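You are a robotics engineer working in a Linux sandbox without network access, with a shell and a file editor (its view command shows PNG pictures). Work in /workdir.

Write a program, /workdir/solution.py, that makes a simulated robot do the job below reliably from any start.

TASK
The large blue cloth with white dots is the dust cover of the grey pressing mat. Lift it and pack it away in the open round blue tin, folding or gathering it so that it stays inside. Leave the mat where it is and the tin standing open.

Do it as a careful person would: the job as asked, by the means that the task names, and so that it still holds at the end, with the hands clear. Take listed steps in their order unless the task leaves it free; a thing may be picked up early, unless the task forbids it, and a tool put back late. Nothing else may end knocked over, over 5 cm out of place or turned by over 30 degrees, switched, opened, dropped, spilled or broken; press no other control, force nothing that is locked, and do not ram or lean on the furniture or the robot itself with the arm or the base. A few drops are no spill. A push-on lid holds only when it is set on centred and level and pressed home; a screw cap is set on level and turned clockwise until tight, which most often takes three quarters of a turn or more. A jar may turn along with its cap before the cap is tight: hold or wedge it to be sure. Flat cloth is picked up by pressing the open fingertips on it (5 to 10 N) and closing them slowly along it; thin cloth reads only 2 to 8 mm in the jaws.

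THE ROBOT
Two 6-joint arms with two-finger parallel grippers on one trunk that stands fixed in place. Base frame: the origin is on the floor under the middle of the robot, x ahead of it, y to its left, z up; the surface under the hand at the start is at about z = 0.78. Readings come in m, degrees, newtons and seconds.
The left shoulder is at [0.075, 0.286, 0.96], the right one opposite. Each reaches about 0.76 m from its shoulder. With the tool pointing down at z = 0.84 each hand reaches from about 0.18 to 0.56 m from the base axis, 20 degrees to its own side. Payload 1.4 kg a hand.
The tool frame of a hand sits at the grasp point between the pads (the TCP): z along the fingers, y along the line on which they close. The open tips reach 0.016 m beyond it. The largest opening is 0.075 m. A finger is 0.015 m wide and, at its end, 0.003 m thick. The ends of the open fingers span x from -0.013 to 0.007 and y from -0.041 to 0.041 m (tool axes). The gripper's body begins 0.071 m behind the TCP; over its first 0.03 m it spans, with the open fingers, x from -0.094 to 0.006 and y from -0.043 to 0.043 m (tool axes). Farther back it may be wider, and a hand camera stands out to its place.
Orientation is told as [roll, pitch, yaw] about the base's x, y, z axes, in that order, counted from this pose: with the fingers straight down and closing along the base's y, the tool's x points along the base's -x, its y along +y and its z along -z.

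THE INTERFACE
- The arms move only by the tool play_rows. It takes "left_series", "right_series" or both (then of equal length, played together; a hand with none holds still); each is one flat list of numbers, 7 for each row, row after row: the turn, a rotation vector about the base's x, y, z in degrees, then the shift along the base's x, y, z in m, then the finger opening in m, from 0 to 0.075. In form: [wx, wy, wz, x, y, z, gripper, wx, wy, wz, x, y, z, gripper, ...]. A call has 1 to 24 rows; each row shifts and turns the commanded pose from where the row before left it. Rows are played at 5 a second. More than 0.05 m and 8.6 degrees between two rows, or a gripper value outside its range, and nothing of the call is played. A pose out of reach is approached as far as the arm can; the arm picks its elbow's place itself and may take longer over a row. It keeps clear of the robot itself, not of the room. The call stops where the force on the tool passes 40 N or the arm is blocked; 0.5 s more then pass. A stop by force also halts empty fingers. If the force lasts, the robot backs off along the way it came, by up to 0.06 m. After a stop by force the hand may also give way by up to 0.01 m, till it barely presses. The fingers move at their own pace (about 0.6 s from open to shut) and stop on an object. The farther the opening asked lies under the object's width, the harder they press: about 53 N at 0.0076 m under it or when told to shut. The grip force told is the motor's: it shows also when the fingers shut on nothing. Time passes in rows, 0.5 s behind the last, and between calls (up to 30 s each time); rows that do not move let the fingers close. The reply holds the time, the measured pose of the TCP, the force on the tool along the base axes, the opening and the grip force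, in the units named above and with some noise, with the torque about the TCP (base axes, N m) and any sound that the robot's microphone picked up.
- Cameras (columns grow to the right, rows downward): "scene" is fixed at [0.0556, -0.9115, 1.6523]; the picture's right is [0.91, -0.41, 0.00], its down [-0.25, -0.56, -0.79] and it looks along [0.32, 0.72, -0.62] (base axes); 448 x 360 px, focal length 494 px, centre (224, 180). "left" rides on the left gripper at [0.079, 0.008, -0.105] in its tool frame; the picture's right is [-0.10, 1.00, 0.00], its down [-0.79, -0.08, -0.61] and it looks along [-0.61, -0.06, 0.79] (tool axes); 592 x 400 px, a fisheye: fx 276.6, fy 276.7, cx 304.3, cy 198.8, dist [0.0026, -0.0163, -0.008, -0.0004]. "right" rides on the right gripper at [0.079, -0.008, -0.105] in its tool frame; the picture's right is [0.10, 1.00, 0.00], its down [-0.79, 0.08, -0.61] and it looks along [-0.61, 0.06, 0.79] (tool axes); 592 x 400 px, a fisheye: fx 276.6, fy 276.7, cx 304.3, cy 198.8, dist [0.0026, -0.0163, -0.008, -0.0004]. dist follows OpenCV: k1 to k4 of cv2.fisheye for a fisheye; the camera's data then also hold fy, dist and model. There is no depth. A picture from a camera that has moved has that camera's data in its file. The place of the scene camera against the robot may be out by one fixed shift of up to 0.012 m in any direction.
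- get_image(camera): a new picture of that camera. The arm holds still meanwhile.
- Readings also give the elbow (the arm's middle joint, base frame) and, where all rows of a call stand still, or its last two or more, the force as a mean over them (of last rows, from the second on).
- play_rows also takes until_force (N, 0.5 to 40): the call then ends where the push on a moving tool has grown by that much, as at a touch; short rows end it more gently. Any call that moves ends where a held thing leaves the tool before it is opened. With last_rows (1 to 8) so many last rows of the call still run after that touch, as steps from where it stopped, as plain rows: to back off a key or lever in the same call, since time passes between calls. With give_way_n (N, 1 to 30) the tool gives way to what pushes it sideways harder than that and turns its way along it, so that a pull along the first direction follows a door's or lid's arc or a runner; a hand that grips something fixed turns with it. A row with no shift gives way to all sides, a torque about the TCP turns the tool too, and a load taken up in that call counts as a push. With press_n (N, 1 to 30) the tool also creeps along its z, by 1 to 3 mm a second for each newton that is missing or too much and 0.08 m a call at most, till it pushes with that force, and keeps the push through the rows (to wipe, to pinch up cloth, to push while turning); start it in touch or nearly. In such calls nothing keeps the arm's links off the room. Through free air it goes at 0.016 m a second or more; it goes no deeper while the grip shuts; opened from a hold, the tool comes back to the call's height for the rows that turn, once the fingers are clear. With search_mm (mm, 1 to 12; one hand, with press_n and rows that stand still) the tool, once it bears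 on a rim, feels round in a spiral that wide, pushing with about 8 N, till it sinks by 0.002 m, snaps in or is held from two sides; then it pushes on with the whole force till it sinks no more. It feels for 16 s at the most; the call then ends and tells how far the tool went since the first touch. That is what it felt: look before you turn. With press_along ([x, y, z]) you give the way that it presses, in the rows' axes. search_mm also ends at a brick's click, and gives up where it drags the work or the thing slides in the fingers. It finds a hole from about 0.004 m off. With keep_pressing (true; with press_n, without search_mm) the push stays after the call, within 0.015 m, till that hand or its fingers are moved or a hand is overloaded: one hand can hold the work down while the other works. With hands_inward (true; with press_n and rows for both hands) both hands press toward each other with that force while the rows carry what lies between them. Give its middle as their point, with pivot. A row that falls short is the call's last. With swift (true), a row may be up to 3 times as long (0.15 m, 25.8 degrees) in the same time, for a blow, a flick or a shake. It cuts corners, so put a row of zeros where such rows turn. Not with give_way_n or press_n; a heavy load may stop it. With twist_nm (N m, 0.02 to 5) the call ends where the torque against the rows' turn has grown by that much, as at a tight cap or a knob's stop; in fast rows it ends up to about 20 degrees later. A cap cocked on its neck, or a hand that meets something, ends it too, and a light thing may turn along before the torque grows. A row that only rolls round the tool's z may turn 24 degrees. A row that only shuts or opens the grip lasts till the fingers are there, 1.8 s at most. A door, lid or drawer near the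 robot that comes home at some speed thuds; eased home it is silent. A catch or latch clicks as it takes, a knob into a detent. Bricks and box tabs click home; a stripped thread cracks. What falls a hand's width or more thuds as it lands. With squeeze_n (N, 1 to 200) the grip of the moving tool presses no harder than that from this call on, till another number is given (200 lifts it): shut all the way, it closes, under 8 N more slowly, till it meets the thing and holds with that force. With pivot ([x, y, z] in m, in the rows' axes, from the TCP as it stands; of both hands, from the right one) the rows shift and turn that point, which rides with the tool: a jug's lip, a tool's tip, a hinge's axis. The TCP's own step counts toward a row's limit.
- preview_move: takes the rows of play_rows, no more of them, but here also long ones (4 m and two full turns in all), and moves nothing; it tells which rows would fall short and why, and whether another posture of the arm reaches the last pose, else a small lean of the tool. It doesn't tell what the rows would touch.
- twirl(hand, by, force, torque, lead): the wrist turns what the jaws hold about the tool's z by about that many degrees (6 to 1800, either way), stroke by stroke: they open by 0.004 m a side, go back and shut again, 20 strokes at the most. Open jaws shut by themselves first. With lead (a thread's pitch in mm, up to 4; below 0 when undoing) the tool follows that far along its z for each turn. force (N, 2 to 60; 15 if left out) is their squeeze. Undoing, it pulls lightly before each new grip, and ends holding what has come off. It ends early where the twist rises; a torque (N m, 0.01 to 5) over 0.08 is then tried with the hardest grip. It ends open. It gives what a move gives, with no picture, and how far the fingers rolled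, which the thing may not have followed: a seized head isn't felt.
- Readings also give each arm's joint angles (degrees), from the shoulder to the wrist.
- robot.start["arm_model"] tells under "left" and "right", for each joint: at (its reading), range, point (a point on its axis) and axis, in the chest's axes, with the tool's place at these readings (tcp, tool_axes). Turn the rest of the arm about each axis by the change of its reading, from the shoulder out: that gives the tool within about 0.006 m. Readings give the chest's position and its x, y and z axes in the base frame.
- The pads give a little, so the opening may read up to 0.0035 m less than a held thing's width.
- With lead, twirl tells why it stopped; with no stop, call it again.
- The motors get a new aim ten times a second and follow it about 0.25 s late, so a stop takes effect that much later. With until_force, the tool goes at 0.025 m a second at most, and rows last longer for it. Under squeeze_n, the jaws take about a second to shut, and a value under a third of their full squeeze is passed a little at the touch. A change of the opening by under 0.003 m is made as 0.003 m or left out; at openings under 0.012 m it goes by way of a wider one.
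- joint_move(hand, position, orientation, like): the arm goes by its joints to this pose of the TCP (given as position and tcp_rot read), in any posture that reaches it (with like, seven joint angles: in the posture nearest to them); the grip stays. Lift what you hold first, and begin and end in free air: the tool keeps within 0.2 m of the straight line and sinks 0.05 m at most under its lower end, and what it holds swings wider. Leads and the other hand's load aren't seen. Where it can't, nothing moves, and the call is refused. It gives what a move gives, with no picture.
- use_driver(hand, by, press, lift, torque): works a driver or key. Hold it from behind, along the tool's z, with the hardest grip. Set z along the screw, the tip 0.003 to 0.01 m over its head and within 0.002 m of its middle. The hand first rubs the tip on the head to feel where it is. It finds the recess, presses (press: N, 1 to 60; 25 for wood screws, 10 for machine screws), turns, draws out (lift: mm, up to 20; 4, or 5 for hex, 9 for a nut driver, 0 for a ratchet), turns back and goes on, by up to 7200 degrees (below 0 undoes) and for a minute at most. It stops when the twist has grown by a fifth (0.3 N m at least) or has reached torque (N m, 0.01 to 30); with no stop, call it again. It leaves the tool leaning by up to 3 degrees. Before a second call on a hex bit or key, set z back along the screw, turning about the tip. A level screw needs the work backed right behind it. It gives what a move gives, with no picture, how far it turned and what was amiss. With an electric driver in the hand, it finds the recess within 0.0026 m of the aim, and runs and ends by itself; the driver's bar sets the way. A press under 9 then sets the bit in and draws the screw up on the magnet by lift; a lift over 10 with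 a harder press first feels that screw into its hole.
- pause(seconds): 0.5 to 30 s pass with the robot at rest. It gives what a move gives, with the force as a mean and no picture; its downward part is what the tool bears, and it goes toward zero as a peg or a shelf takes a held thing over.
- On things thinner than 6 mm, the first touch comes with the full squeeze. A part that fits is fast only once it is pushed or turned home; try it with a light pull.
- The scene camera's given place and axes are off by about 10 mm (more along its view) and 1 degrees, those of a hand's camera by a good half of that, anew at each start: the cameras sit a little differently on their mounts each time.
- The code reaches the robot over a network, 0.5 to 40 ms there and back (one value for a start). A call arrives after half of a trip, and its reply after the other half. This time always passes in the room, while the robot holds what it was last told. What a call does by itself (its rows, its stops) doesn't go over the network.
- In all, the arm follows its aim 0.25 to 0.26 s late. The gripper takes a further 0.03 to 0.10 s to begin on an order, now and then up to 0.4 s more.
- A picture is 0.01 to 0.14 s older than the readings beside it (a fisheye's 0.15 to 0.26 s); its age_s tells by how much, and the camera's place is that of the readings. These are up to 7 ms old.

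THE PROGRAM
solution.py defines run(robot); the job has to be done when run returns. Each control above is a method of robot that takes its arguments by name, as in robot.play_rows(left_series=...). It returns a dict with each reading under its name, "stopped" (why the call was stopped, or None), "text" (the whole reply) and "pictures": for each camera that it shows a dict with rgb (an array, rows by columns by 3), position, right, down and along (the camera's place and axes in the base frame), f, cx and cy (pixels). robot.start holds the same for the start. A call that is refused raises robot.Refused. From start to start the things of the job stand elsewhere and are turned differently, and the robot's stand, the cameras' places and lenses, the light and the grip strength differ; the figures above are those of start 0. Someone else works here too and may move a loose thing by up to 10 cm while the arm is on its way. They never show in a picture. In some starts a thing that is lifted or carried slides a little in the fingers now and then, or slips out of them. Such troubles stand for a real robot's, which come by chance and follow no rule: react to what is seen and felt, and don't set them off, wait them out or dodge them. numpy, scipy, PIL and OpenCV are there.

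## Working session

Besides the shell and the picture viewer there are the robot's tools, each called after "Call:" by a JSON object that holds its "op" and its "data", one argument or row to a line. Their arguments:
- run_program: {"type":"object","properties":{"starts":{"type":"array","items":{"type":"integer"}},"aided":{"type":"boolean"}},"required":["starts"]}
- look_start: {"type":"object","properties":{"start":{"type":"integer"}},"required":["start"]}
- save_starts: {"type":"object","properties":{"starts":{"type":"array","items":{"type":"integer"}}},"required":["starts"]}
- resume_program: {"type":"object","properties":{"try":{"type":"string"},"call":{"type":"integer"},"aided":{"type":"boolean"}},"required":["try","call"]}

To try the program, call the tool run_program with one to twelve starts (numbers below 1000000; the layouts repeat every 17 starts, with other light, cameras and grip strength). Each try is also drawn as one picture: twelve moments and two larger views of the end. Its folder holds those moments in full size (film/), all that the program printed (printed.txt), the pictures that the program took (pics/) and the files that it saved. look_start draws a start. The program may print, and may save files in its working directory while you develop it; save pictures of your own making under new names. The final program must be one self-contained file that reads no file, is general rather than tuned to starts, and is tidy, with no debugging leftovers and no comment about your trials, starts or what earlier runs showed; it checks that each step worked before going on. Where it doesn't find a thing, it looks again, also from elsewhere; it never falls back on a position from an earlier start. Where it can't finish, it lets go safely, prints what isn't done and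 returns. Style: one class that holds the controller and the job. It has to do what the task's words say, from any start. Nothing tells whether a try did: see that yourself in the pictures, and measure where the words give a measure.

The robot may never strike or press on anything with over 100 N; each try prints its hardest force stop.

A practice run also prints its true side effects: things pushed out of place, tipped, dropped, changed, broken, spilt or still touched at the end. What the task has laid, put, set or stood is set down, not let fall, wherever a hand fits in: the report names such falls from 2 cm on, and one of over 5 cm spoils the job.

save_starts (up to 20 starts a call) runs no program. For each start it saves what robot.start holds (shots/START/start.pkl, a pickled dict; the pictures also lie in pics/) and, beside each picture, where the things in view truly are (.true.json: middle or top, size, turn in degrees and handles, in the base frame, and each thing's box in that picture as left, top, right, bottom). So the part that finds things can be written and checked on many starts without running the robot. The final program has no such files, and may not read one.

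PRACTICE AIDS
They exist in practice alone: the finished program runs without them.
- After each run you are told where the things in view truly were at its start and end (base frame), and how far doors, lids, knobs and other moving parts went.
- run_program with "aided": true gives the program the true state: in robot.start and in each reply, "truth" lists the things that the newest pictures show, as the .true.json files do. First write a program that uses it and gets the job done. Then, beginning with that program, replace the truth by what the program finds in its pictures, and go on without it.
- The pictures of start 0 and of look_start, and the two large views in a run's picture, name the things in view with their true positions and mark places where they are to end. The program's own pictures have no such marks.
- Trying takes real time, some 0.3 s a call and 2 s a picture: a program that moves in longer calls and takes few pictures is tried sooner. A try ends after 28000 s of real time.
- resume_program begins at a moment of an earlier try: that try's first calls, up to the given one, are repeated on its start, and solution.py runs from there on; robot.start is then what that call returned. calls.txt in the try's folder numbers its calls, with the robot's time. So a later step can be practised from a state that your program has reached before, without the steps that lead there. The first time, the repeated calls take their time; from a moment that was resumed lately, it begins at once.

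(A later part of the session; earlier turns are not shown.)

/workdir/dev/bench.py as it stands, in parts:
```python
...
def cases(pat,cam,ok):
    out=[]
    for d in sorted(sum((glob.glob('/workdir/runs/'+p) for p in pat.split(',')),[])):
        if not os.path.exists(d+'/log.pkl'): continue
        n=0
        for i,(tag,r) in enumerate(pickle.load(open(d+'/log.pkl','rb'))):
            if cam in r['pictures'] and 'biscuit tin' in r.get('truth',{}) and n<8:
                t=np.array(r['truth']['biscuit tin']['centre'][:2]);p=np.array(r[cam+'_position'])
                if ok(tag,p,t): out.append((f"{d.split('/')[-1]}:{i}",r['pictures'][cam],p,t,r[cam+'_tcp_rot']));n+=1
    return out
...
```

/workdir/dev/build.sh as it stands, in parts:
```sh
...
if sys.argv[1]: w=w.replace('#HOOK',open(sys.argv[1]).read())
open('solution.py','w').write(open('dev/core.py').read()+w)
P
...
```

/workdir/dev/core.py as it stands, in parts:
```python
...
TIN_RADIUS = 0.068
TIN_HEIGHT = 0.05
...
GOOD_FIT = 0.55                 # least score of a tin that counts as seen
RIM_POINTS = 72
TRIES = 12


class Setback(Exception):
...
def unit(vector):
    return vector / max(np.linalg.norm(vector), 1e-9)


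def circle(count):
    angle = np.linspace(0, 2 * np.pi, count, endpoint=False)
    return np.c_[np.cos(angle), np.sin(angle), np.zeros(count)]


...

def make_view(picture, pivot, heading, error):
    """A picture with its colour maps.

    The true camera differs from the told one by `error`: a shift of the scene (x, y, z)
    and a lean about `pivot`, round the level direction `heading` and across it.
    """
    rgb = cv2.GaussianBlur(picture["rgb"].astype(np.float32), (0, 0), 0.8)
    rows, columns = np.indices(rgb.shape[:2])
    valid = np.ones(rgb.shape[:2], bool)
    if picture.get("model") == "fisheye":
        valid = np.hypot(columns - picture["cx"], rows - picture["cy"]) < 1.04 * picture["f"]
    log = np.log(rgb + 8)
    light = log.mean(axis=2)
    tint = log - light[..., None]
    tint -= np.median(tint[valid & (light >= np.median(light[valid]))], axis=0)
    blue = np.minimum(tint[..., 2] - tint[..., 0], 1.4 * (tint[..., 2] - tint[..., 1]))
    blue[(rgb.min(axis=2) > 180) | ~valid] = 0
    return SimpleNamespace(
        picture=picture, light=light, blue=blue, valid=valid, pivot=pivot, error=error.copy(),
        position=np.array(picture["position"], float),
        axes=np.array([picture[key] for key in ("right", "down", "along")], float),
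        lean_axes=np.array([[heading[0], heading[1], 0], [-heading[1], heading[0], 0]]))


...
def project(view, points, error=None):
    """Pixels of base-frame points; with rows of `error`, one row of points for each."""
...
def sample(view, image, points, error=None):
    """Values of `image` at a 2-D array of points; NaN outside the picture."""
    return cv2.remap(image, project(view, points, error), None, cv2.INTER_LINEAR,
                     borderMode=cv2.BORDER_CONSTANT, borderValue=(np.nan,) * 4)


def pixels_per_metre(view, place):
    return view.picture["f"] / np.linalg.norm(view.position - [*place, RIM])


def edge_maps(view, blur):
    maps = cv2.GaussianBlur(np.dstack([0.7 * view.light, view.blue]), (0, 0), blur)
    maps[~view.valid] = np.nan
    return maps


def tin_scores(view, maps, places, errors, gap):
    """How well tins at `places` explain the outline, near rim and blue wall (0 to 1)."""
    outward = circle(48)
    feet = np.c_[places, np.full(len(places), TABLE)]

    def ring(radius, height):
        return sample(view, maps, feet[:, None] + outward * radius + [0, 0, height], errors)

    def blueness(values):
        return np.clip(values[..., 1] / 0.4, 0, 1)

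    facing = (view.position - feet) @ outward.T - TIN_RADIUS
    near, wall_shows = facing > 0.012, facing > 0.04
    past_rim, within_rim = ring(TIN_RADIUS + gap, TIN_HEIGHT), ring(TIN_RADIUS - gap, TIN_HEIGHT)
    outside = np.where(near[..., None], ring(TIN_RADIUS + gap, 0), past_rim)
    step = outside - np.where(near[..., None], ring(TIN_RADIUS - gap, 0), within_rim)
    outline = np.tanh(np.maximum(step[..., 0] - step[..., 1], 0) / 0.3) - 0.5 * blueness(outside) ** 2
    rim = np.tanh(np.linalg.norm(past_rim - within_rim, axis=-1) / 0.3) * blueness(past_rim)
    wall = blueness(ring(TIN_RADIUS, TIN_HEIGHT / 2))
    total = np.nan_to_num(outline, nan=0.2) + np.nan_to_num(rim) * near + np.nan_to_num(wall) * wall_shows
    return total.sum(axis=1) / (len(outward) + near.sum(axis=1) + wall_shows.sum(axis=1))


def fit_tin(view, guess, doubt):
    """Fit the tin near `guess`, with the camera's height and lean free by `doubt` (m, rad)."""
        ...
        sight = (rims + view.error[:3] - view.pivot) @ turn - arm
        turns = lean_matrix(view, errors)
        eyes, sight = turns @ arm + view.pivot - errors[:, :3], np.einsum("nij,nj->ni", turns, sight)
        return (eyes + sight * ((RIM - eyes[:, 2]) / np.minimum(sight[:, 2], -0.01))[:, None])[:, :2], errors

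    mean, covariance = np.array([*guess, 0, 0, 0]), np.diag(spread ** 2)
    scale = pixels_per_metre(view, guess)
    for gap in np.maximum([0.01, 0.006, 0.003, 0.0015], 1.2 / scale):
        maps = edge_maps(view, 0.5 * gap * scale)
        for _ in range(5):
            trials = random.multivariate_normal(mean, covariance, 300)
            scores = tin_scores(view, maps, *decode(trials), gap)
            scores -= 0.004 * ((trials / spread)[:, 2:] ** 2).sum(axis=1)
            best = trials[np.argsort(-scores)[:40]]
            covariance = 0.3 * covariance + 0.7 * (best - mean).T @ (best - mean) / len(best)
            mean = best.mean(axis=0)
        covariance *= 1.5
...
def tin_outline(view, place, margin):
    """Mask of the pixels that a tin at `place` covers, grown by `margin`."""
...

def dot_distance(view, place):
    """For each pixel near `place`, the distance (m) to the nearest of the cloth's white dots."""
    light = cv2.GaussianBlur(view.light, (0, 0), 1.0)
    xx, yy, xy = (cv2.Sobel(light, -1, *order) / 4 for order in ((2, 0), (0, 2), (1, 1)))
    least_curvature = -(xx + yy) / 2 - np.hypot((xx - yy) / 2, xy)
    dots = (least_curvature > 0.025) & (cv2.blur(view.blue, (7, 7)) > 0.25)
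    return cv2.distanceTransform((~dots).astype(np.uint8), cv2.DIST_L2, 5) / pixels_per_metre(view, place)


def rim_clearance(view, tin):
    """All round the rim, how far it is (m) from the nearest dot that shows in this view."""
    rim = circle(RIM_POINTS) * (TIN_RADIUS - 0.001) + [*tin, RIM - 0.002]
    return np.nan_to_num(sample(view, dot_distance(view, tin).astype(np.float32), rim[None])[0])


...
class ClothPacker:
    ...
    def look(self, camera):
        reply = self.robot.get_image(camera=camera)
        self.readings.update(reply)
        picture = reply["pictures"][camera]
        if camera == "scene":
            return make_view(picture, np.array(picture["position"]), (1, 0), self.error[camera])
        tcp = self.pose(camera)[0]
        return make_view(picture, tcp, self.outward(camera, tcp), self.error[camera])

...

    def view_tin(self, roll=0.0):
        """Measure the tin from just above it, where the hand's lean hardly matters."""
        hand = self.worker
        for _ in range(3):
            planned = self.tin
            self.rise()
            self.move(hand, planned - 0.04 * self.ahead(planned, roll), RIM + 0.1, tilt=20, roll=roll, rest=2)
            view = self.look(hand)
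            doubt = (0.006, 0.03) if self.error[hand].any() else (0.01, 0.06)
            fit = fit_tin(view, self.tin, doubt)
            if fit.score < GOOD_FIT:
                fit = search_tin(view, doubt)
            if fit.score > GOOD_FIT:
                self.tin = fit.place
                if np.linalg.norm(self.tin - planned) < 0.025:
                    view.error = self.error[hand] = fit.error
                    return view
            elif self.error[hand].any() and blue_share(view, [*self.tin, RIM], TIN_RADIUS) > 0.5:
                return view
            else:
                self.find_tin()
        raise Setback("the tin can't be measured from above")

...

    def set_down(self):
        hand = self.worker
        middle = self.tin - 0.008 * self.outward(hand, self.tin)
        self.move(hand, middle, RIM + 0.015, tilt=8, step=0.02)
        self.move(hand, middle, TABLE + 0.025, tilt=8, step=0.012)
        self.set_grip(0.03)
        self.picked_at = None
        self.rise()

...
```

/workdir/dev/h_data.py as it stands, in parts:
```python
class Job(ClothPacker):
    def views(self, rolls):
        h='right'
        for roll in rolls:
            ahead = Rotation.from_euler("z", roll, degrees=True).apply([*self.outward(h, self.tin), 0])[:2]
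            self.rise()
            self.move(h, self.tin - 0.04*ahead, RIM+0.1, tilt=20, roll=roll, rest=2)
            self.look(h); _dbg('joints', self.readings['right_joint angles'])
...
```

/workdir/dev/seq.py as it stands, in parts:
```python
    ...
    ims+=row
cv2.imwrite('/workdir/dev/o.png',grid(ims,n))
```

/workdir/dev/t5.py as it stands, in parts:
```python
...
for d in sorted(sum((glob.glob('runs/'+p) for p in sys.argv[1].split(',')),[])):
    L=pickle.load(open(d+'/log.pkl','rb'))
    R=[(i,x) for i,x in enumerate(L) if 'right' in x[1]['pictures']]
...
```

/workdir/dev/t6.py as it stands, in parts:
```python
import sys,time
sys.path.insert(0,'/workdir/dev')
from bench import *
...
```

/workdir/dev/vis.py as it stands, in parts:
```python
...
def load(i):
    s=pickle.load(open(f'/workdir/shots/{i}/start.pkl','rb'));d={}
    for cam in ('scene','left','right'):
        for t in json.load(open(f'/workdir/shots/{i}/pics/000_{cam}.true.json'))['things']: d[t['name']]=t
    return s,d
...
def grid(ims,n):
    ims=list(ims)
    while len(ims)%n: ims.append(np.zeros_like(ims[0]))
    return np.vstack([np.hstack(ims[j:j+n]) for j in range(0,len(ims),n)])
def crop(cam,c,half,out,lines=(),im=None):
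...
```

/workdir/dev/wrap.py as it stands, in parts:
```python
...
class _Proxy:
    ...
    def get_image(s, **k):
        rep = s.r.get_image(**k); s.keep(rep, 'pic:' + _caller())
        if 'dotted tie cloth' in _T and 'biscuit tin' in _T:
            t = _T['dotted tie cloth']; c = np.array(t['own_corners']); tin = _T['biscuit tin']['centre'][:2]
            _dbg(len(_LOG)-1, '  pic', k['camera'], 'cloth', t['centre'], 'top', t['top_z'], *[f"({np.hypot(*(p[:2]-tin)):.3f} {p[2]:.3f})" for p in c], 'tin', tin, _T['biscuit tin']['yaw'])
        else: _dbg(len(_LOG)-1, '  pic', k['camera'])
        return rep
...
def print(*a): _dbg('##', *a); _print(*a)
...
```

```bash
cd /workdir && cat > dev/views.py <<'P'
# usage: views.py glob ncols size [lo hi]: crops of right-hand views of the tin after the first set_down
import sys,pickle,glob,cv2,numpy as np
sys.path.insert(0,'/workdir/dev')
from vis import *
n,S=int(sys.argv[2]),int(sys.argv[3]);lo=int(sys.argv[4]) if len(sys.argv)>4 else None;hi=int(sys.argv[5]) if len(sys.argv)>5 else 9999
ims=[]
for d in sorted(sum((glob.glob('/workdir/runs/'+p) for p in sys.argv[1].split(',')),[])):
    row=[];on=lo is not None
    for i,(tag,r) in enumerate(pickle.load(open(d+'/log.pkl','rb'))):
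        on=on or 'set_down' in tag
        if not on or i<(lo or 0) or i>hi or 'right' not in r['pictures'] or 'view_tin' not in tag: continue
        t=np.array(r['truth']['biscuit tin']['centre'])
        o=crop(r['pictures']['right'],t,120,S)[::-1,::-1]
        o=(255*(o/255.)**0.7).astype(np.uint8).copy();cv2.putText(o,f"{d.split('start')[-1]}:{i} {tag.split('<')[-1][:5]} {r['right_tcp_rot'][2]:.0f} {r['truth']['dotted tie cloth']['top_z']}",(3,12),0,0.38,(0,0,255),1);row.append(o)
    ims+=row
cv2.imwrite('/workdir/dev/o.png',grid(ims,n))
P
python3 dev/views.py '011_start4,011_start6,011_start10' 7 190; for s in 4 6 10; do echo == $s; grep -E "rim_cl|draped" runs/011_start$s/dbg.txt; done; sed -n '/set_down/,$p' runs/011_start13/dbg.txt | cut -c1-130 | head -50
```

```text
== 4
      rim_clearance 031320211210100244599999999999999999999999999997633253478664202343302121
      rim_clearance 441335120020333666899999999984320413434425333234524555787631232441113215
      rim_clearance 215303322211477593353232431489999999999999999999974422031530033521203523
      draped_side 45
      rim_clearance 202101402114799999999999999999999999999999997532225323346834433043320211
      rim_clearance 021523012369999999999999999999931135063774434110354535234530211333002222
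      rim_clearance 555330240389984577156403501389999999999999987564352422354562112530203134
      draped_side -20
      rim_clearance 999999999999997503056022034135587768789999887787453342599999999999999999
      rim_clearance 999999999999999999999964563532212404123463333005656435789999999999999999
      rim_clearance 999999999999999999998557999999999999998998776553454036514546414657999999
      draped_side False
== 6
      rim_clearance 999999999999998415963312023223230133101001041235433999999999999889999999
      rim_clearance 999999999999999999999999999996232313113420045685799999999999999999999999
      rim_clearance 999999999997137351342031502361024032021112104126999999999999999999999999
      draped_side -175
      rim_clearance 999999999863434443424315467999999999999999999999999999999999999999999999
      rim_clearance 999999757777899999999987544141401723999425999999999999999999999999999999
      rim_clearance 999999997667787988897766347999999999999999998899999999999999987999986767
      draped_side False
== 10
      rim_clearance 866213322231030231233031020340231124410275104543332389999999999999999999
      rim_clearance 340201124242121113313411322113310454213010013999999999999999999999999962
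      rim_clearance 121132130161333313215113133121345301335315999999999999999999999999999744
      draped_side 75
      rim_clearance 999999999622112226687550201221111043234743686542244444212255432389999999
      rim_clearance 989999774351110026999973012113310122524413021777889999987676789999989999
      rim_clearance 999999999971344368068764342237754301365543255789988998977544678889999999
      draped_side 130
      rim_clearance 376778997346999999999999999999999999999998546987667765333324434555213321
      rim_clearance 215999999999999999999999999999999994022105401311334555776753424433222112
      rim_clearance 321236999999999999999999999999999999999999962434432423201333503367775453
      draped_side False
20 set_down               r t=44.0 p=[ 0.414  -0.4052  0.8483] e=[ 2. -2.  3.] rot=[-0.1, -8.7, -16.5] F=[3.4, -2.1, 0.5] op=0.002
21 set_down               r t=45.4 p=[ 0.4144 -0.4055  0.8099] e=[ 2. -2.  5.] rot=[0.0, -8.9, -16.5] F=[-0.8, 0.7, 1.8] op=0.0024
22 set_grip<set_down      r t=46.3 p=[ 0.4125 -0.4048  0.8072] e=[ 0. -1.  2.] rot=[0.0, -8.3, -16.5] F=[-3.4, 0.8, 0.4] op=0.0304
23 rise<set_down          r t=47.6 p=[ 0.4114 -0.4042  0.8933] e=[-1. -1. -7.] rot=[0.0, -6.9, -16.6] F=[-1.9, 0.6, -1.7] op=0.030
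24 view_tin<pat           r t=51.0 p=[ 0.402  -0.4409  0.9317] e=[-0.  1.  2.] rot=[-0.3, -19.7, 57.6] F=[2.0, -1.0, 0.0] op=0.055
25   pic right cloth [0.412, -0.431, 0.81] top 0.86 (0.039 0.790) (0.076 0.781) (0.106 0.783) (0.051 0.784) tin [0.426, -0.399] 15
      fit_tin [ 0.414 -0.426] err=[-12. -27.] dz=6 lean=[-1.1  2.9] score=0.50
      fit_tin [ 0.414  -0.4262] err=[-12. -27.] dz=6 lean=[-1.1  2.9] score=0.50
      fit_tin [ 0.4043 -0.4843] err=[-22. -85.] dz=-10 lean=[-0.8  1.1] score=0.21
      fit_tin [ 0.4141 -0.4264] err=[-12. -27.] dz=6 lean=[-1.2  2.8] score=0.50
      blue_share 0.406
26   pic scene cloth [0.412, -0.431, 0.81] top 0.86 (0.039 0.790) (0.076 0.781) (0.106 0.783) (0.051 0.784) tin [0.426, -0.399] 15
      fit_tin [ 0.4707 -0.3717] err=[45. 27.] dz=3 lean=[ 1.4 -1.3] score=0.72
      fit_tin [ 0.4165 -0.4644] err=[-10. -65.] dz=-0 lean=[-0.6 -1. ] score=0.39
      fit_tin [ 0.2237 -0.5889] err=[-202. -190.] dz=4 lean=[ 0.1 -1.8] score=0.30
27 view_tin<pat           r t=55.6 p=[ 0.4567 -0.412   0.9324] e=[-0. -3.  2.] rot=[-0.6, -19.9, 64.5] F=[-8.1, 2.6, -2.9] op=0.05
28   pic right cloth [0.412, -0.431, 0.81] top 0.86 (0.039 0.790) (0.076 0.781) (0.106 0.783) (0.051 0.784) tin [0.426, -0.399] 15
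      fit_tin [ 0.4258 -0.3709] err=[-0. 28.] dz=-16 lean=[5.1 2.9] score=0.34
      fit_tin [ 0.4166 -0.4347] err=[ -9. -36.] dz=10 lean=[-5.6  1.1] score=0.43
      fit_tin [ 0.4048 -0.4704] err=[-21. -71.] dz=-3 lean=[-0.   4.7] score=0.23
      fit_tin [ 0.4295 -0.3748] err=[ 3. 24.] dz=-24 lean=[2.1 2.4] score=0.36
      blue_share 0.049
29   pic scene cloth [0.412, -0.431, 0.81] top 0.86 (0.039 0.790) (0.076 0.781) (0.106 0.783) (0.051 0.784) tin [0.426, -0.399] 15
      fit_tin [ 0.4755 -0.37  ] err=[49. 29.] dz=5 lean=[ 1.5 -1.4] score=0.71
      fit_tin [ 0.3731 -0.4487] err=[-53. -50.] dz=1 lean=[-0.7 -0.5] score=0.42
      fit_tin [ 0.2818 -0.5647] err=[-144. -166.] dz=3 lean=[-0.1 -1.6] score=0.28
30 view_tin<pat           r t=60.2 p=[ 0.4621 -0.4106  0.932 ] e=[ 0. -3.  2.] rot=[-0.4, -19.9, 64.8] F=[-4.6, 0.8, -1.3] op=0.05
31   pic right cloth [0.412, -0.431, 0.81] top 0.86 (0.039 0.790) (0.076 0.781) (0.106 0.783) (0.051 0.784) tin [0.426, -0.399] 15
      fit_tin [ 0.4382 -0.3775] err=[12. 22.] dz=-8 lean=[3.4 1.8] score=0.31
      fit_tin [ 0.4168 -0.4337] err=[ -9. -35.] dz=11 lean=[-5.8  1.5] score=0.43
      fit_tin [ 0.4045 -0.4688] err=[-22. -70.] dz=-2 lean=[0.1 5. ] score=0.23
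      fit_tin [ 0.3748 -0.4515] err=[-51. -53.] dz=-3 lean=[-1.3  2.3] score=0.18
      blue_share 0.047
32   pic scene cloth [0.412, -0.431, 0.81] top 0.86 (0.039 0.790) (0.076 0.781) (0.106 0.783) (0.051 0.784) tin [0.426, -0.399] 15
      fit_tin [ 0.4707 -0.3716] err=[45. 27.] dz=3 lean=[ 1.4 -1.3] score=0.71
      fit_tin [ 0.3461 -0.4774] err=[-80. -78.] dz=-6 lean=[-1.1  0.2] score=0.40
      fit_tin [ 0.2838 -0.5664] err=[-142. -167.] dz=3 lean=[-0.1 -1.3] score=0.28
## pack: the tin can't be measured from above
33 set_grip<let_go        r t=64.1 p=[ 0.4617 -0.4103  0.9321] e=[-0. -3.  2.] rot=[-0.1, -19.9, 64.8] F=[-5.1, 1.6, -0.8] op=0.04
34 view_tin               r t=67.5 p=[ 0.4322 -0.3656  0.9277] e=[ 1. -1. -2.] rot=[0.1, -19.3, -9.4] F=[3.7, -0.6, 1.4] op=0.0403
35   pic right cloth [0.412, -0.431, 0.81] top 0.86 (0.039 0.790) (0.076 0.781) (0.106 0.783) (0.051 0.784) tin [0.426, -0.399] 15
      fit_tin [ 0.3898 -0.3979] err=[-36.   1.] dz=13 lean=[-0.4  8.3] score=0.41
      fit_tin [ 0.389  -0.3994] err=[-37.  -0.] dz=15 lean=[-1.3  8.4] score=0.43
      fit_tin [ 0.4468 -0.4721] err=[ 21. -73.] dz=-9 lean=[-0.4  2.1] score=0.32
      fit_tin [ 0.3228 -0.4107] err=[-103.  -12.] dz=-5 lean=[1.  1.7] score=0.22
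      blue_share 0.145
36   pic scene cloth [0.412, -0.431, 0.81] top 0.86 (0.039 0.790) (0.076 0.781) (0.106 0.783) (0.051 0.784) tin [0.426, -0.399] 15
      fit_tin [ 0.4683 -0.3703] err=[42. 29.] dz=3 lean=[ 1.6 -1.1] score=0.71
      fit_tin [ 0.3653 -0.4532] err=[-61. -54.] dz=-0 lean=[-0.9 -0.2] score=0.42
      fit_tin [ 0.2504 -0.4849] err=[-176.  -86.] dz=7 lean=[ 1.5 -1.2] score=0.28
```

View /workdir/dev/o.png

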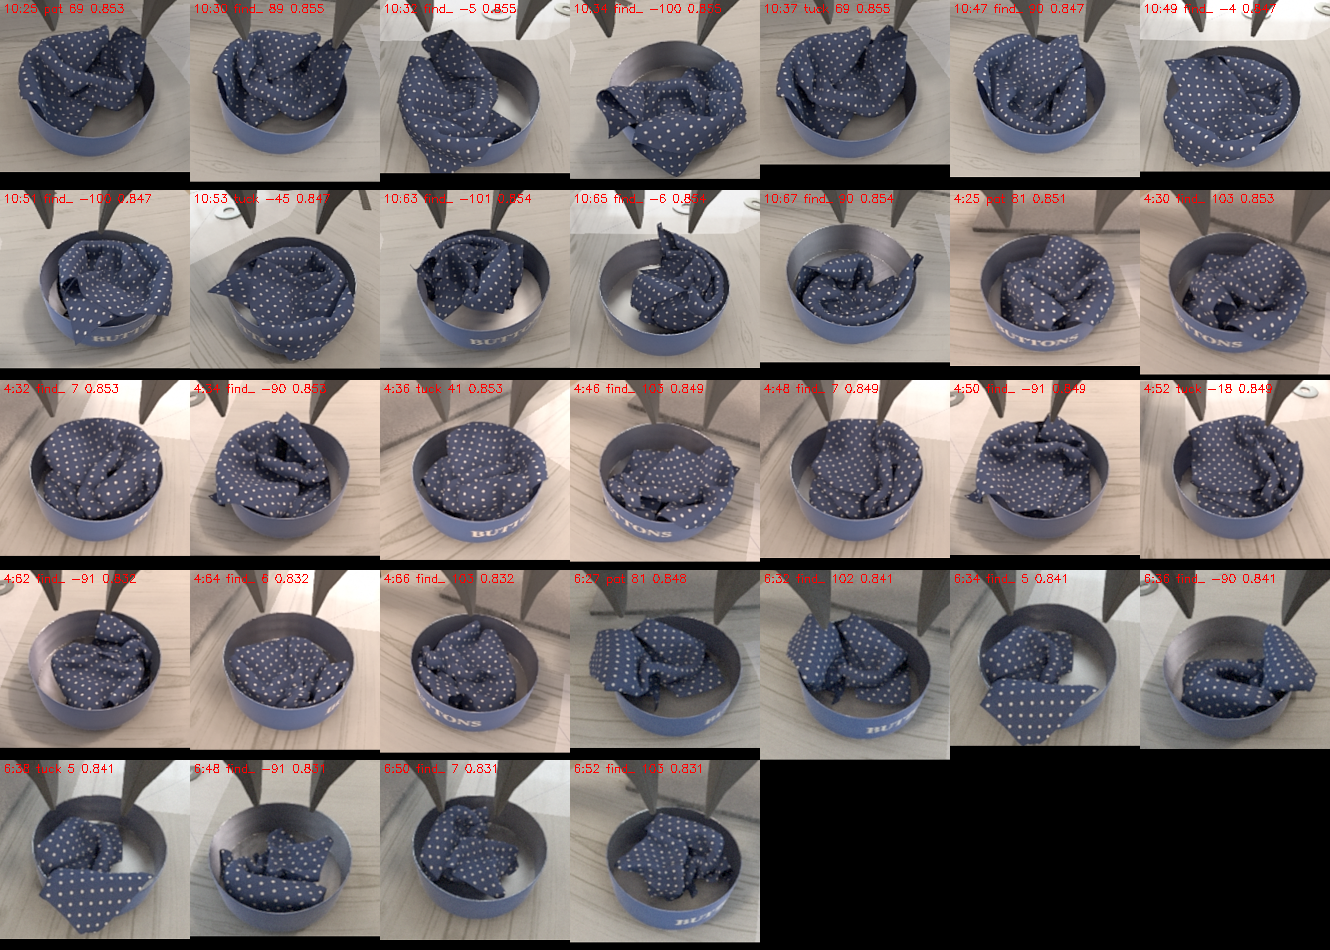

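```bash
cd /workdir && python3 - <<'P'
s=open('dev/core.py').read()
def rep(a,b,new):
    global s
    i=s.index(a);j=s.index(b,i);s=s[:i]+new+s[j:]
def sub(a,b):
    global s
    assert s.count(a)==1,(a,s.count(a));s=s.replace(a,b)
rep("def dot_distance(","def rim_clearance(","")
sub("def make_view(",'''def dot_distance(light, blue):
    """For each pixel, how many pixels away the nearest white dot on blue is."""
    smooth = cv2.GaussianBlur(light, (0, 0), 1.0)
    xx, yy, xy = (cv2.Sobel(smooth, -1, *order) / 4 for order in ((2, 0), (0, 2), (1, 1)))
    least_curvature = -(xx + yy) / 2 - np.hypot((xx - yy) / 2, xy)
    dots = (least_curvature > 0.025) & (cv2.blur(blue, (7, 7)) > 0.25)
    return cv2.distanceTransform((~dots).astype(np.uint8), cv2.DIST_L2, 5)


def make_view(''')
sub("picture=picture, light=light, blue=blue, valid=valid, pivot=pivot, error=error.copy(),","picture=picture, light=light, blue=blue, to_dot=dot_distance(light, blue), valid=valid,\n        pivot=pivot, error=error.copy(),")
sub("sample(view, dot_distance(view, tin).astype(np.float32), rim[None])[0])","sample(view, view.to_dot, rim[None])[0]) / pixels_per_metre(view, tin)")
sub('''def edge_maps(view, blur):
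    maps = cv2.GaussianBlur(np.dstack([0.7 * view.light, view.blue]), (0, 0), blur)''','''def edge_maps(view, blur, scale=0.0):
    cloth = (view.to_dot < DD * scale).astype(np.float32)
    maps = cv2.GaussianBlur(np.dstack([0.7 * view.light, view.blue, cloth]), (0, 0), blur)''')
sub("edge_maps(view, 0.5 * gap * scale)","edge_maps(view, 0.5 * gap * scale, scale if scale > 800 else 0)")
rep("    step = outside - np.where","    total = ",'''    inside = np.where(near[..., None], ring(TIN_RADIUS - gap, 0), within_rim)
    step = outside - inside
    def unless_cloth(score, values):
        return score + (NEU - score) * values[..., 2]
    outline = unless_cloth(np.tanh(np.maximum(step[..., 0] - step[..., 1], 0) / 0.3) - 0.5 * blueness(outside) ** 2, inside)
    rim = unless_cloth(np.tanh(np.linalg.norm((past_rim - within_rim)[..., :2], axis=-1) / 0.3) * blueness(past_rim), past_rim)
    mid = ring(TIN_RADIUS, TIN_HEIGHT / 2)
    wall = unless_cloth(blueness(mid), mid)
''')
s=s.replace("RIM_POINTS = 72\n","RIM_POINTS = 72\nDD, NEU = 0.005, 0.4\n")
open('dev/core_try.py','w').write(s)
P
cat > dev/t7.py <<'P'
import sys,pickle,glob,os
os.environ['OMP_NUM_THREADS']='1'
sys.path.insert(0,'/workdir/dev')
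import numpy as np,cv2
from multiprocessing import Pool
import core_try as C
cv2.setNumThreads(1)
D=[]
for d in sorted(glob.glob('runs/010*')):
    R=[r for t,r in pickle.load(open(d+'/log.pkl','rb')) if 'right' in r['pictures'] and 'views' in t]
    D+=[(d[14:]+f'/{k}',R[k],R[k+3]) for k in range(3)]
def view(r,e):
    p=np.array(r['right_position']);return C.make_view(r['pictures']['right'],p,C.unit(p[:2]-[0.06,-0.3]),e)
def one(a):
    (name,r0,r1),C.DD,C.NEU,doubt=a
    t=np.array(r0['truth']['biscuit tin']['centre'][:2])
    f0=C.fit_tin(view(r0,np.zeros(5)),t,(0.01,0.06));v=view(r1,f0.error);f1=C.fit_tin(v,f0.place+[0.004,-0.004],doubt)
    ring=lambda f:C.project(v,C.circle(24)*0.068+[*f.place,C.RIM],f.error)
    d=ring(f1)-ring(f0)
    return f0.score,f1.score,np.linalg.norm(f1.place-f0.place)*1000,np.linalg.norm(d-d.mean(0),axis=1).max(),np.linalg.norm(d.mean(0))
np.set_printoptions(precision=2,suppress=True)
with Pool(2) as P:
  for cfg in eval(sys.argv[1]):
    R=np.array(P.map(one,[(x,*cfg) for x in D]))
    print(cfg,'empty',np.percentile(R[:,0],[0,50]),'draped',np.percentile(R[:,1],[0,10,50]),'place',np.percentile(R[:,2],[50,90,100]),'shape px',np.percentile(R[:,3],[50,90,100]),'shift px',np.percentile(R[:,4],[50,90,100]))
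P
python3 dev/t7.py '[(0,0.4,(0.006,0.03)),(0.005,0.4,(0.006,0.03)),(0.005,0.55,(0.006,0.03)),(0.006,0.3,(0.006,0.03)),(0,0.4,(0.002,0.01)),(0.005,0.4,(0.002,0.01)),(0.005,0.4,(0.004,0.02))]'
```

```text
(0, 0.4, (0.006, 0.03)) empty [0.63 0.72] draped [0.53 0.55 0.67] place [ 3.24  7.56 10.81] shape px [3.01 5.74 6.86] shift px [3.42 5.93 8.57]
(0.005, 0.4, (0.006, 0.03)) empty [0.5  0.71] draped [0.51 0.55 0.66] place [ 2.17  4.62 11.74] shape px [1.14 2.43 5.47] shift px [1.03 2.8  6.96]
(0.005, 0.55, (0.006, 0.03)) empty [0.53 0.72] draped [0.58 0.63 0.7 ] place [2.16 4.48 8.12] shape px [1.07 2.26 4.35] shift px [0.94 2.65 5.29]
(0.006, 0.3, (0.006, 0.03)) empty [0.48 0.7 ] draped [0.42 0.48 0.6 ] place [ 2.1   4.49 11.55] shape px [1.08 2.2  4.86] shift px [1.11 2.57 5.34]
(0, 0.4, (0.002, 0.01)) empty [0.63 0.72] draped [0.41 0.52 0.65] place [ 2.26  6.48 10.62] shape px [1.79 3.17 5.05] shift px [ 3.14  5.69 12.04]
(0.005, 0.4, (0.002, 0.01)) empty [0.5  0.71] draped [0.45 0.54 0.65] place [1.39 2.26 3.89] shape px [0.49 1.01 1.16] shift px [0.86 1.88 3.28]
(0.005, 0.4, (0.004, 0.02)) empty [0.5  0.71] draped [0.5  0.54 0.65] place [1.8  3.54 4.42] shape px [0.89 1.56 2.28] shift px [0.82 2.67 7.51]
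```

```bash
cd /workdir && cat > dev/t8.py <<'P'
import sys,pickle,glob,os
sys.path.insert(0,'/workdir/dev')
import numpy as np,cv2
import core_try as C
np.set_printoptions(precision=3,suppress=True,linewidth=200)
def peaks(r,sig):
    p=np.array(r['right_position']);v=C.make_view(r['pictures']['right'],p,(1,0),np.zeros(5))
    sm=cv2.GaussianBlur(v.light,(0,0),sig)
    xx,yy,xy=(cv2.Sobel(sm,-1,*o)/4 for o in((2,0),(0,2),(1,1)))
    k=(-(xx+yy)/2-np.hypot((xx-yy)/2,xy))*(cv2.blur(v.blue,(7,7))>0.25)
    m=C.tin_outline(v,np.array(r['truth']['biscuit tin']['centre'][:2]),0.02)
    return k[(k==cv2.dilate(k,np.ones((5,5))))&m&(k>0.005)]
for d in sorted(glob.glob('runs/010*')):
    R=[r for t,r in pickle.load(open(d+'/log.pkl','rb')) if 'right' in r['pictures'] and 'views' in t]
    out=[]
    for sig in (1.0,1.4):
        e=np.concatenate([peaks(r,sig) for r in R[:3]]);f=np.concatenate([peaks(r,sig) for r in R[3:]])
        top=np.percentile(f,85)
        out+=[f'top {top:.3f} cloth n>.25,.35,.5:',[int((f>x*top).sum()/3) for x in (.25,.35,.5)],'empty',[int((e>x*top).sum()/3) for x in (.25,.35,.5)],'|']
    print(d[14:],*out)
P
python3 dev/t8.py
```

```text
1 top 0.137 cloth n>.25,.35,.5: [194, 180, 162] empty [0, 0, 0] | top 0.090 cloth n>.25,.35,.5: [175, 161, 139] empty [0, 0, 0] |
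10 top 0.156 cloth n>.25,.35,.5: [198, 189, 171] empty [0, 0, 0] | top 0.100 cloth n>.25,.35,.5: [186, 172, 151] empty [0, 0, 0] |
12 top 0.154 cloth n>.25,.35,.5: [157, 150, 133] empty [0, 0, 0] | top 0.102 cloth n>.25,.35,.5: [142, 132, 119] empty [0, 0, 0] |
13 top 0.136 cloth n>.25,.35,.5: [147, 139, 122] empty [0, 0, 0] | top 0.094 cloth n>.25,.35,.5: [134, 124, 106] empty [0, 0, 0] |
16 top 0.149 cloth n>.25,.35,.5: [144, 134, 118] empty [0, 0, 0] | top 0.101 cloth n>.25,.35,.5: [131, 121, 101] empty [0, 0, 0] |
3 top 0.161 cloth n>.25,.35,.5: [178, 168, 152] empty [0, 0, 0] | top 0.101 cloth n>.25,.35,.5: [167, 152, 132] empty [0, 0, 0] |
4 top 0.140 cloth n>.25,.35,.5: [169, 152, 135] empty [2, 0, 0] | top 0.093 cloth n>.25,.35,.5: [152, 138, 115] empty [2, 0, 0] |
5 top 0.118 cloth n>.25,.35,.5: [162, 153, 138] empty [0, 0, 0] | top 0.078 cloth n>.25,.35,.5: [151, 138, 121] empty [0, 0, 0] |
6 top 0.135 cloth n>.25,.35,.5: [184, 175, 159] empty [0, 0, 0] | top 0.095 cloth n>.25,.35,.5: [173, 164, 143] empty [0, 0, 0] |
7 top 0.147 cloth n>.25,.35,.5: [179, 167, 149] empty [0, 0, 0] | top 0.097 cloth n>.25,.35,.5: [163, 153, 135] empty [0, 0, 0] |
8 top 0.140 cloth n>.25,.35,.5: [138, 128, 112] empty [1, 0, 0] | top 0.096 cloth n>.25,.35,.5: [125, 110, 92] empty [1, 0, 0] |
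9 top 0.143 cloth n>.25,.35,.5: [173, 164, 149] empty [1, 0, 0] | top 0.095 cloth n>.25,.35,.5: [160, 148, 131] empty [1, 0, 0] |
```

```bash
cd /workdir && sed -i 's/least_curvature > 0.025/least_curvature > 0.04/' dev/core_try.py && python3 dev/t7.py '[(0.005,0.4,(0.004,0.02)),(0.005,0.5,(0.004,0.02)),(0.006,0.5,(0.004,0.02)),(0.006,0.45,(0.003,0.015))]'; python3 - <<'P'
import sys,pickle,glob
sys.path.insert(0,'/workdir/dev')
import numpy as np
import core_try as C
C.DD,C.NEU=0.006,0.45
np.set_printoptions(precision=1,suppress=True)
# per-view calibration on the empty tin: how much does the error depend on roll?
for d in sorted(glob.glob('/workdir/runs/010*')):
    R=[r for t,r in pickle.load(open(d+'/log.pkl','rb')) if 'right' in r['pictures'] and 'views' in t][:3]
    o=[]
    for r in R:
        p=np.array(r['right_position']);t=np.array(r['truth']['biscuit tin']['centre'][:2])
        f=C.fit_tin(C.make_view(r['pictures']['right'],p,C.unit(p[:2]-[0.06,-0.3]),np.zeros(5)),t,(0.01,0.06))
        o+=[(f.place-t)*1000,round(f.error[2]*1000),np.degrees(f.error[3:]),round(f.score,2),'|']
    print(d.split('start')[1],*o)
P
```

```text
(0.005, 0.4, (0.004, 0.02)) empty [0.62 0.72] draped [0.5  0.56 0.66] place [ 1.59  3.57 10.96] shape px [0.92 1.96 5.28] shift px [0.91 2.93 4.88]
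(0.005, 0.5, (0.004, 0.02)) empty [0.62 0.72] draped [0.56 0.61 0.69] place [1.71 3.57 7.75] shape px [1.   1.8  3.64] shift px [1.02 2.7  3.68]
(0.006, 0.5, (0.004, 0.02)) empty [0.61 0.72] draped [0.56 0.6  0.68] place [1.79 3.15 5.54] shape px [0.79 1.54 2.63] shift px [0.84 1.98 3.19]
(0.006, 0.45, (0.003, 0.015)) empty [0.6  0.72] draped [0.53 0.57 0.66] place [1.52 3.25 4.22] shape px [0.7  1.33 1.82] shift px [0.79 1.84 3.3 ]
1 [ 4.2 -7.8] -10 [-1.6 -1.8] 0.76 | [5.9 2.4] -7 [-1.  -1.6] 0.76 | [-3. -7.] -8 [-1.  -2.1] 0.69 |
10 [-0.8  4.1] -8 [ 1.7 -1.6] 0.77 | [-0.   4.5] -4 [-0.4 -1.7] 0.78 | [-1.6 -0.6] -4 [ 0.3 -3.1] 0.66 |
12 [ 5.1 -3.4] -2 [-0.6 -0.2] 0.76 | [3.6 4.6] 0 [-0.3 -0.3] 0.69 | [ 0.6 -5.1] -1 [-0.5 -1.3] 0.67 |
13 [-5.9 -6.1] -6 [-0.8  2. ] 0.74 | [-2.2 -9.3] -6 [0.1 1.5] 0.71 | [-1.8  2.5] -7 [0.4 1.5] 0.67 |
16 [ 4.  -2.9] 4 [-1.4  3.1] 0.69 | [3.6 3.3] 4 [0.2 3.1] 0.72 | [2.9 1.9] 3 [0.  1.4] 0.71 |
3 [1.  1.5] -3 [ 1.3 -0.8] 0.73 | [-1.2  2.2] -2 [ 0.7 -0.4] 0.72 | [3.3 0.3] -2 [ 1.2 -1.9] 0.74 |
4 [ 3.4 -3. ] -5 [ 0.5 -0.8] 0.75 | [0.9 2.8] -4 [ 2.7 -0.2] 0.6 | [-2.  -3.5] -3 [-0.6  1.1] 0.67 |
5 [ 9.8 -1.3] -19 [ 0.  -0.1] 0.77 | [ 0.5 10.9] -18 [ 0.6 -0.3] 0.75 | [ 7.8 -8.2] -17 [ 1.7 -0.9] 0.67 |
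6 [-6.5 -6.7] 0 [-0.2  3.7] 0.73 | [  4.4 -10. ] 0 [0.9 2.5] 0.66 | [-5.4  8.8] 1 [0.2 2.5] 0.63 |
7 [-3.4  0.7] 1 [-3.5 -0.6] 0.83 | [-7.4 -0.8] 4 [-2.1 -0.6] 0.76 | [1.3 3.2] 3 [-2.5  0. ] 0.77 |
8 [ 7.8 -1.1] 0 [-1.9  3.6] 0.76 | [5.8 2.7] -1 [-1.   3.7] 0.7 | [ 3.7 -2.2] -2 [-2.1  3.5] 0.73 |
9 [-3.8  0.3] 0 [-1.7  6.3] 0.71 | [ 6.9 -6.2] 2 [-1.5  1.7] 0.63 | [-5.  11.5] -4 [-0.8  7.8] 0.66 |
```

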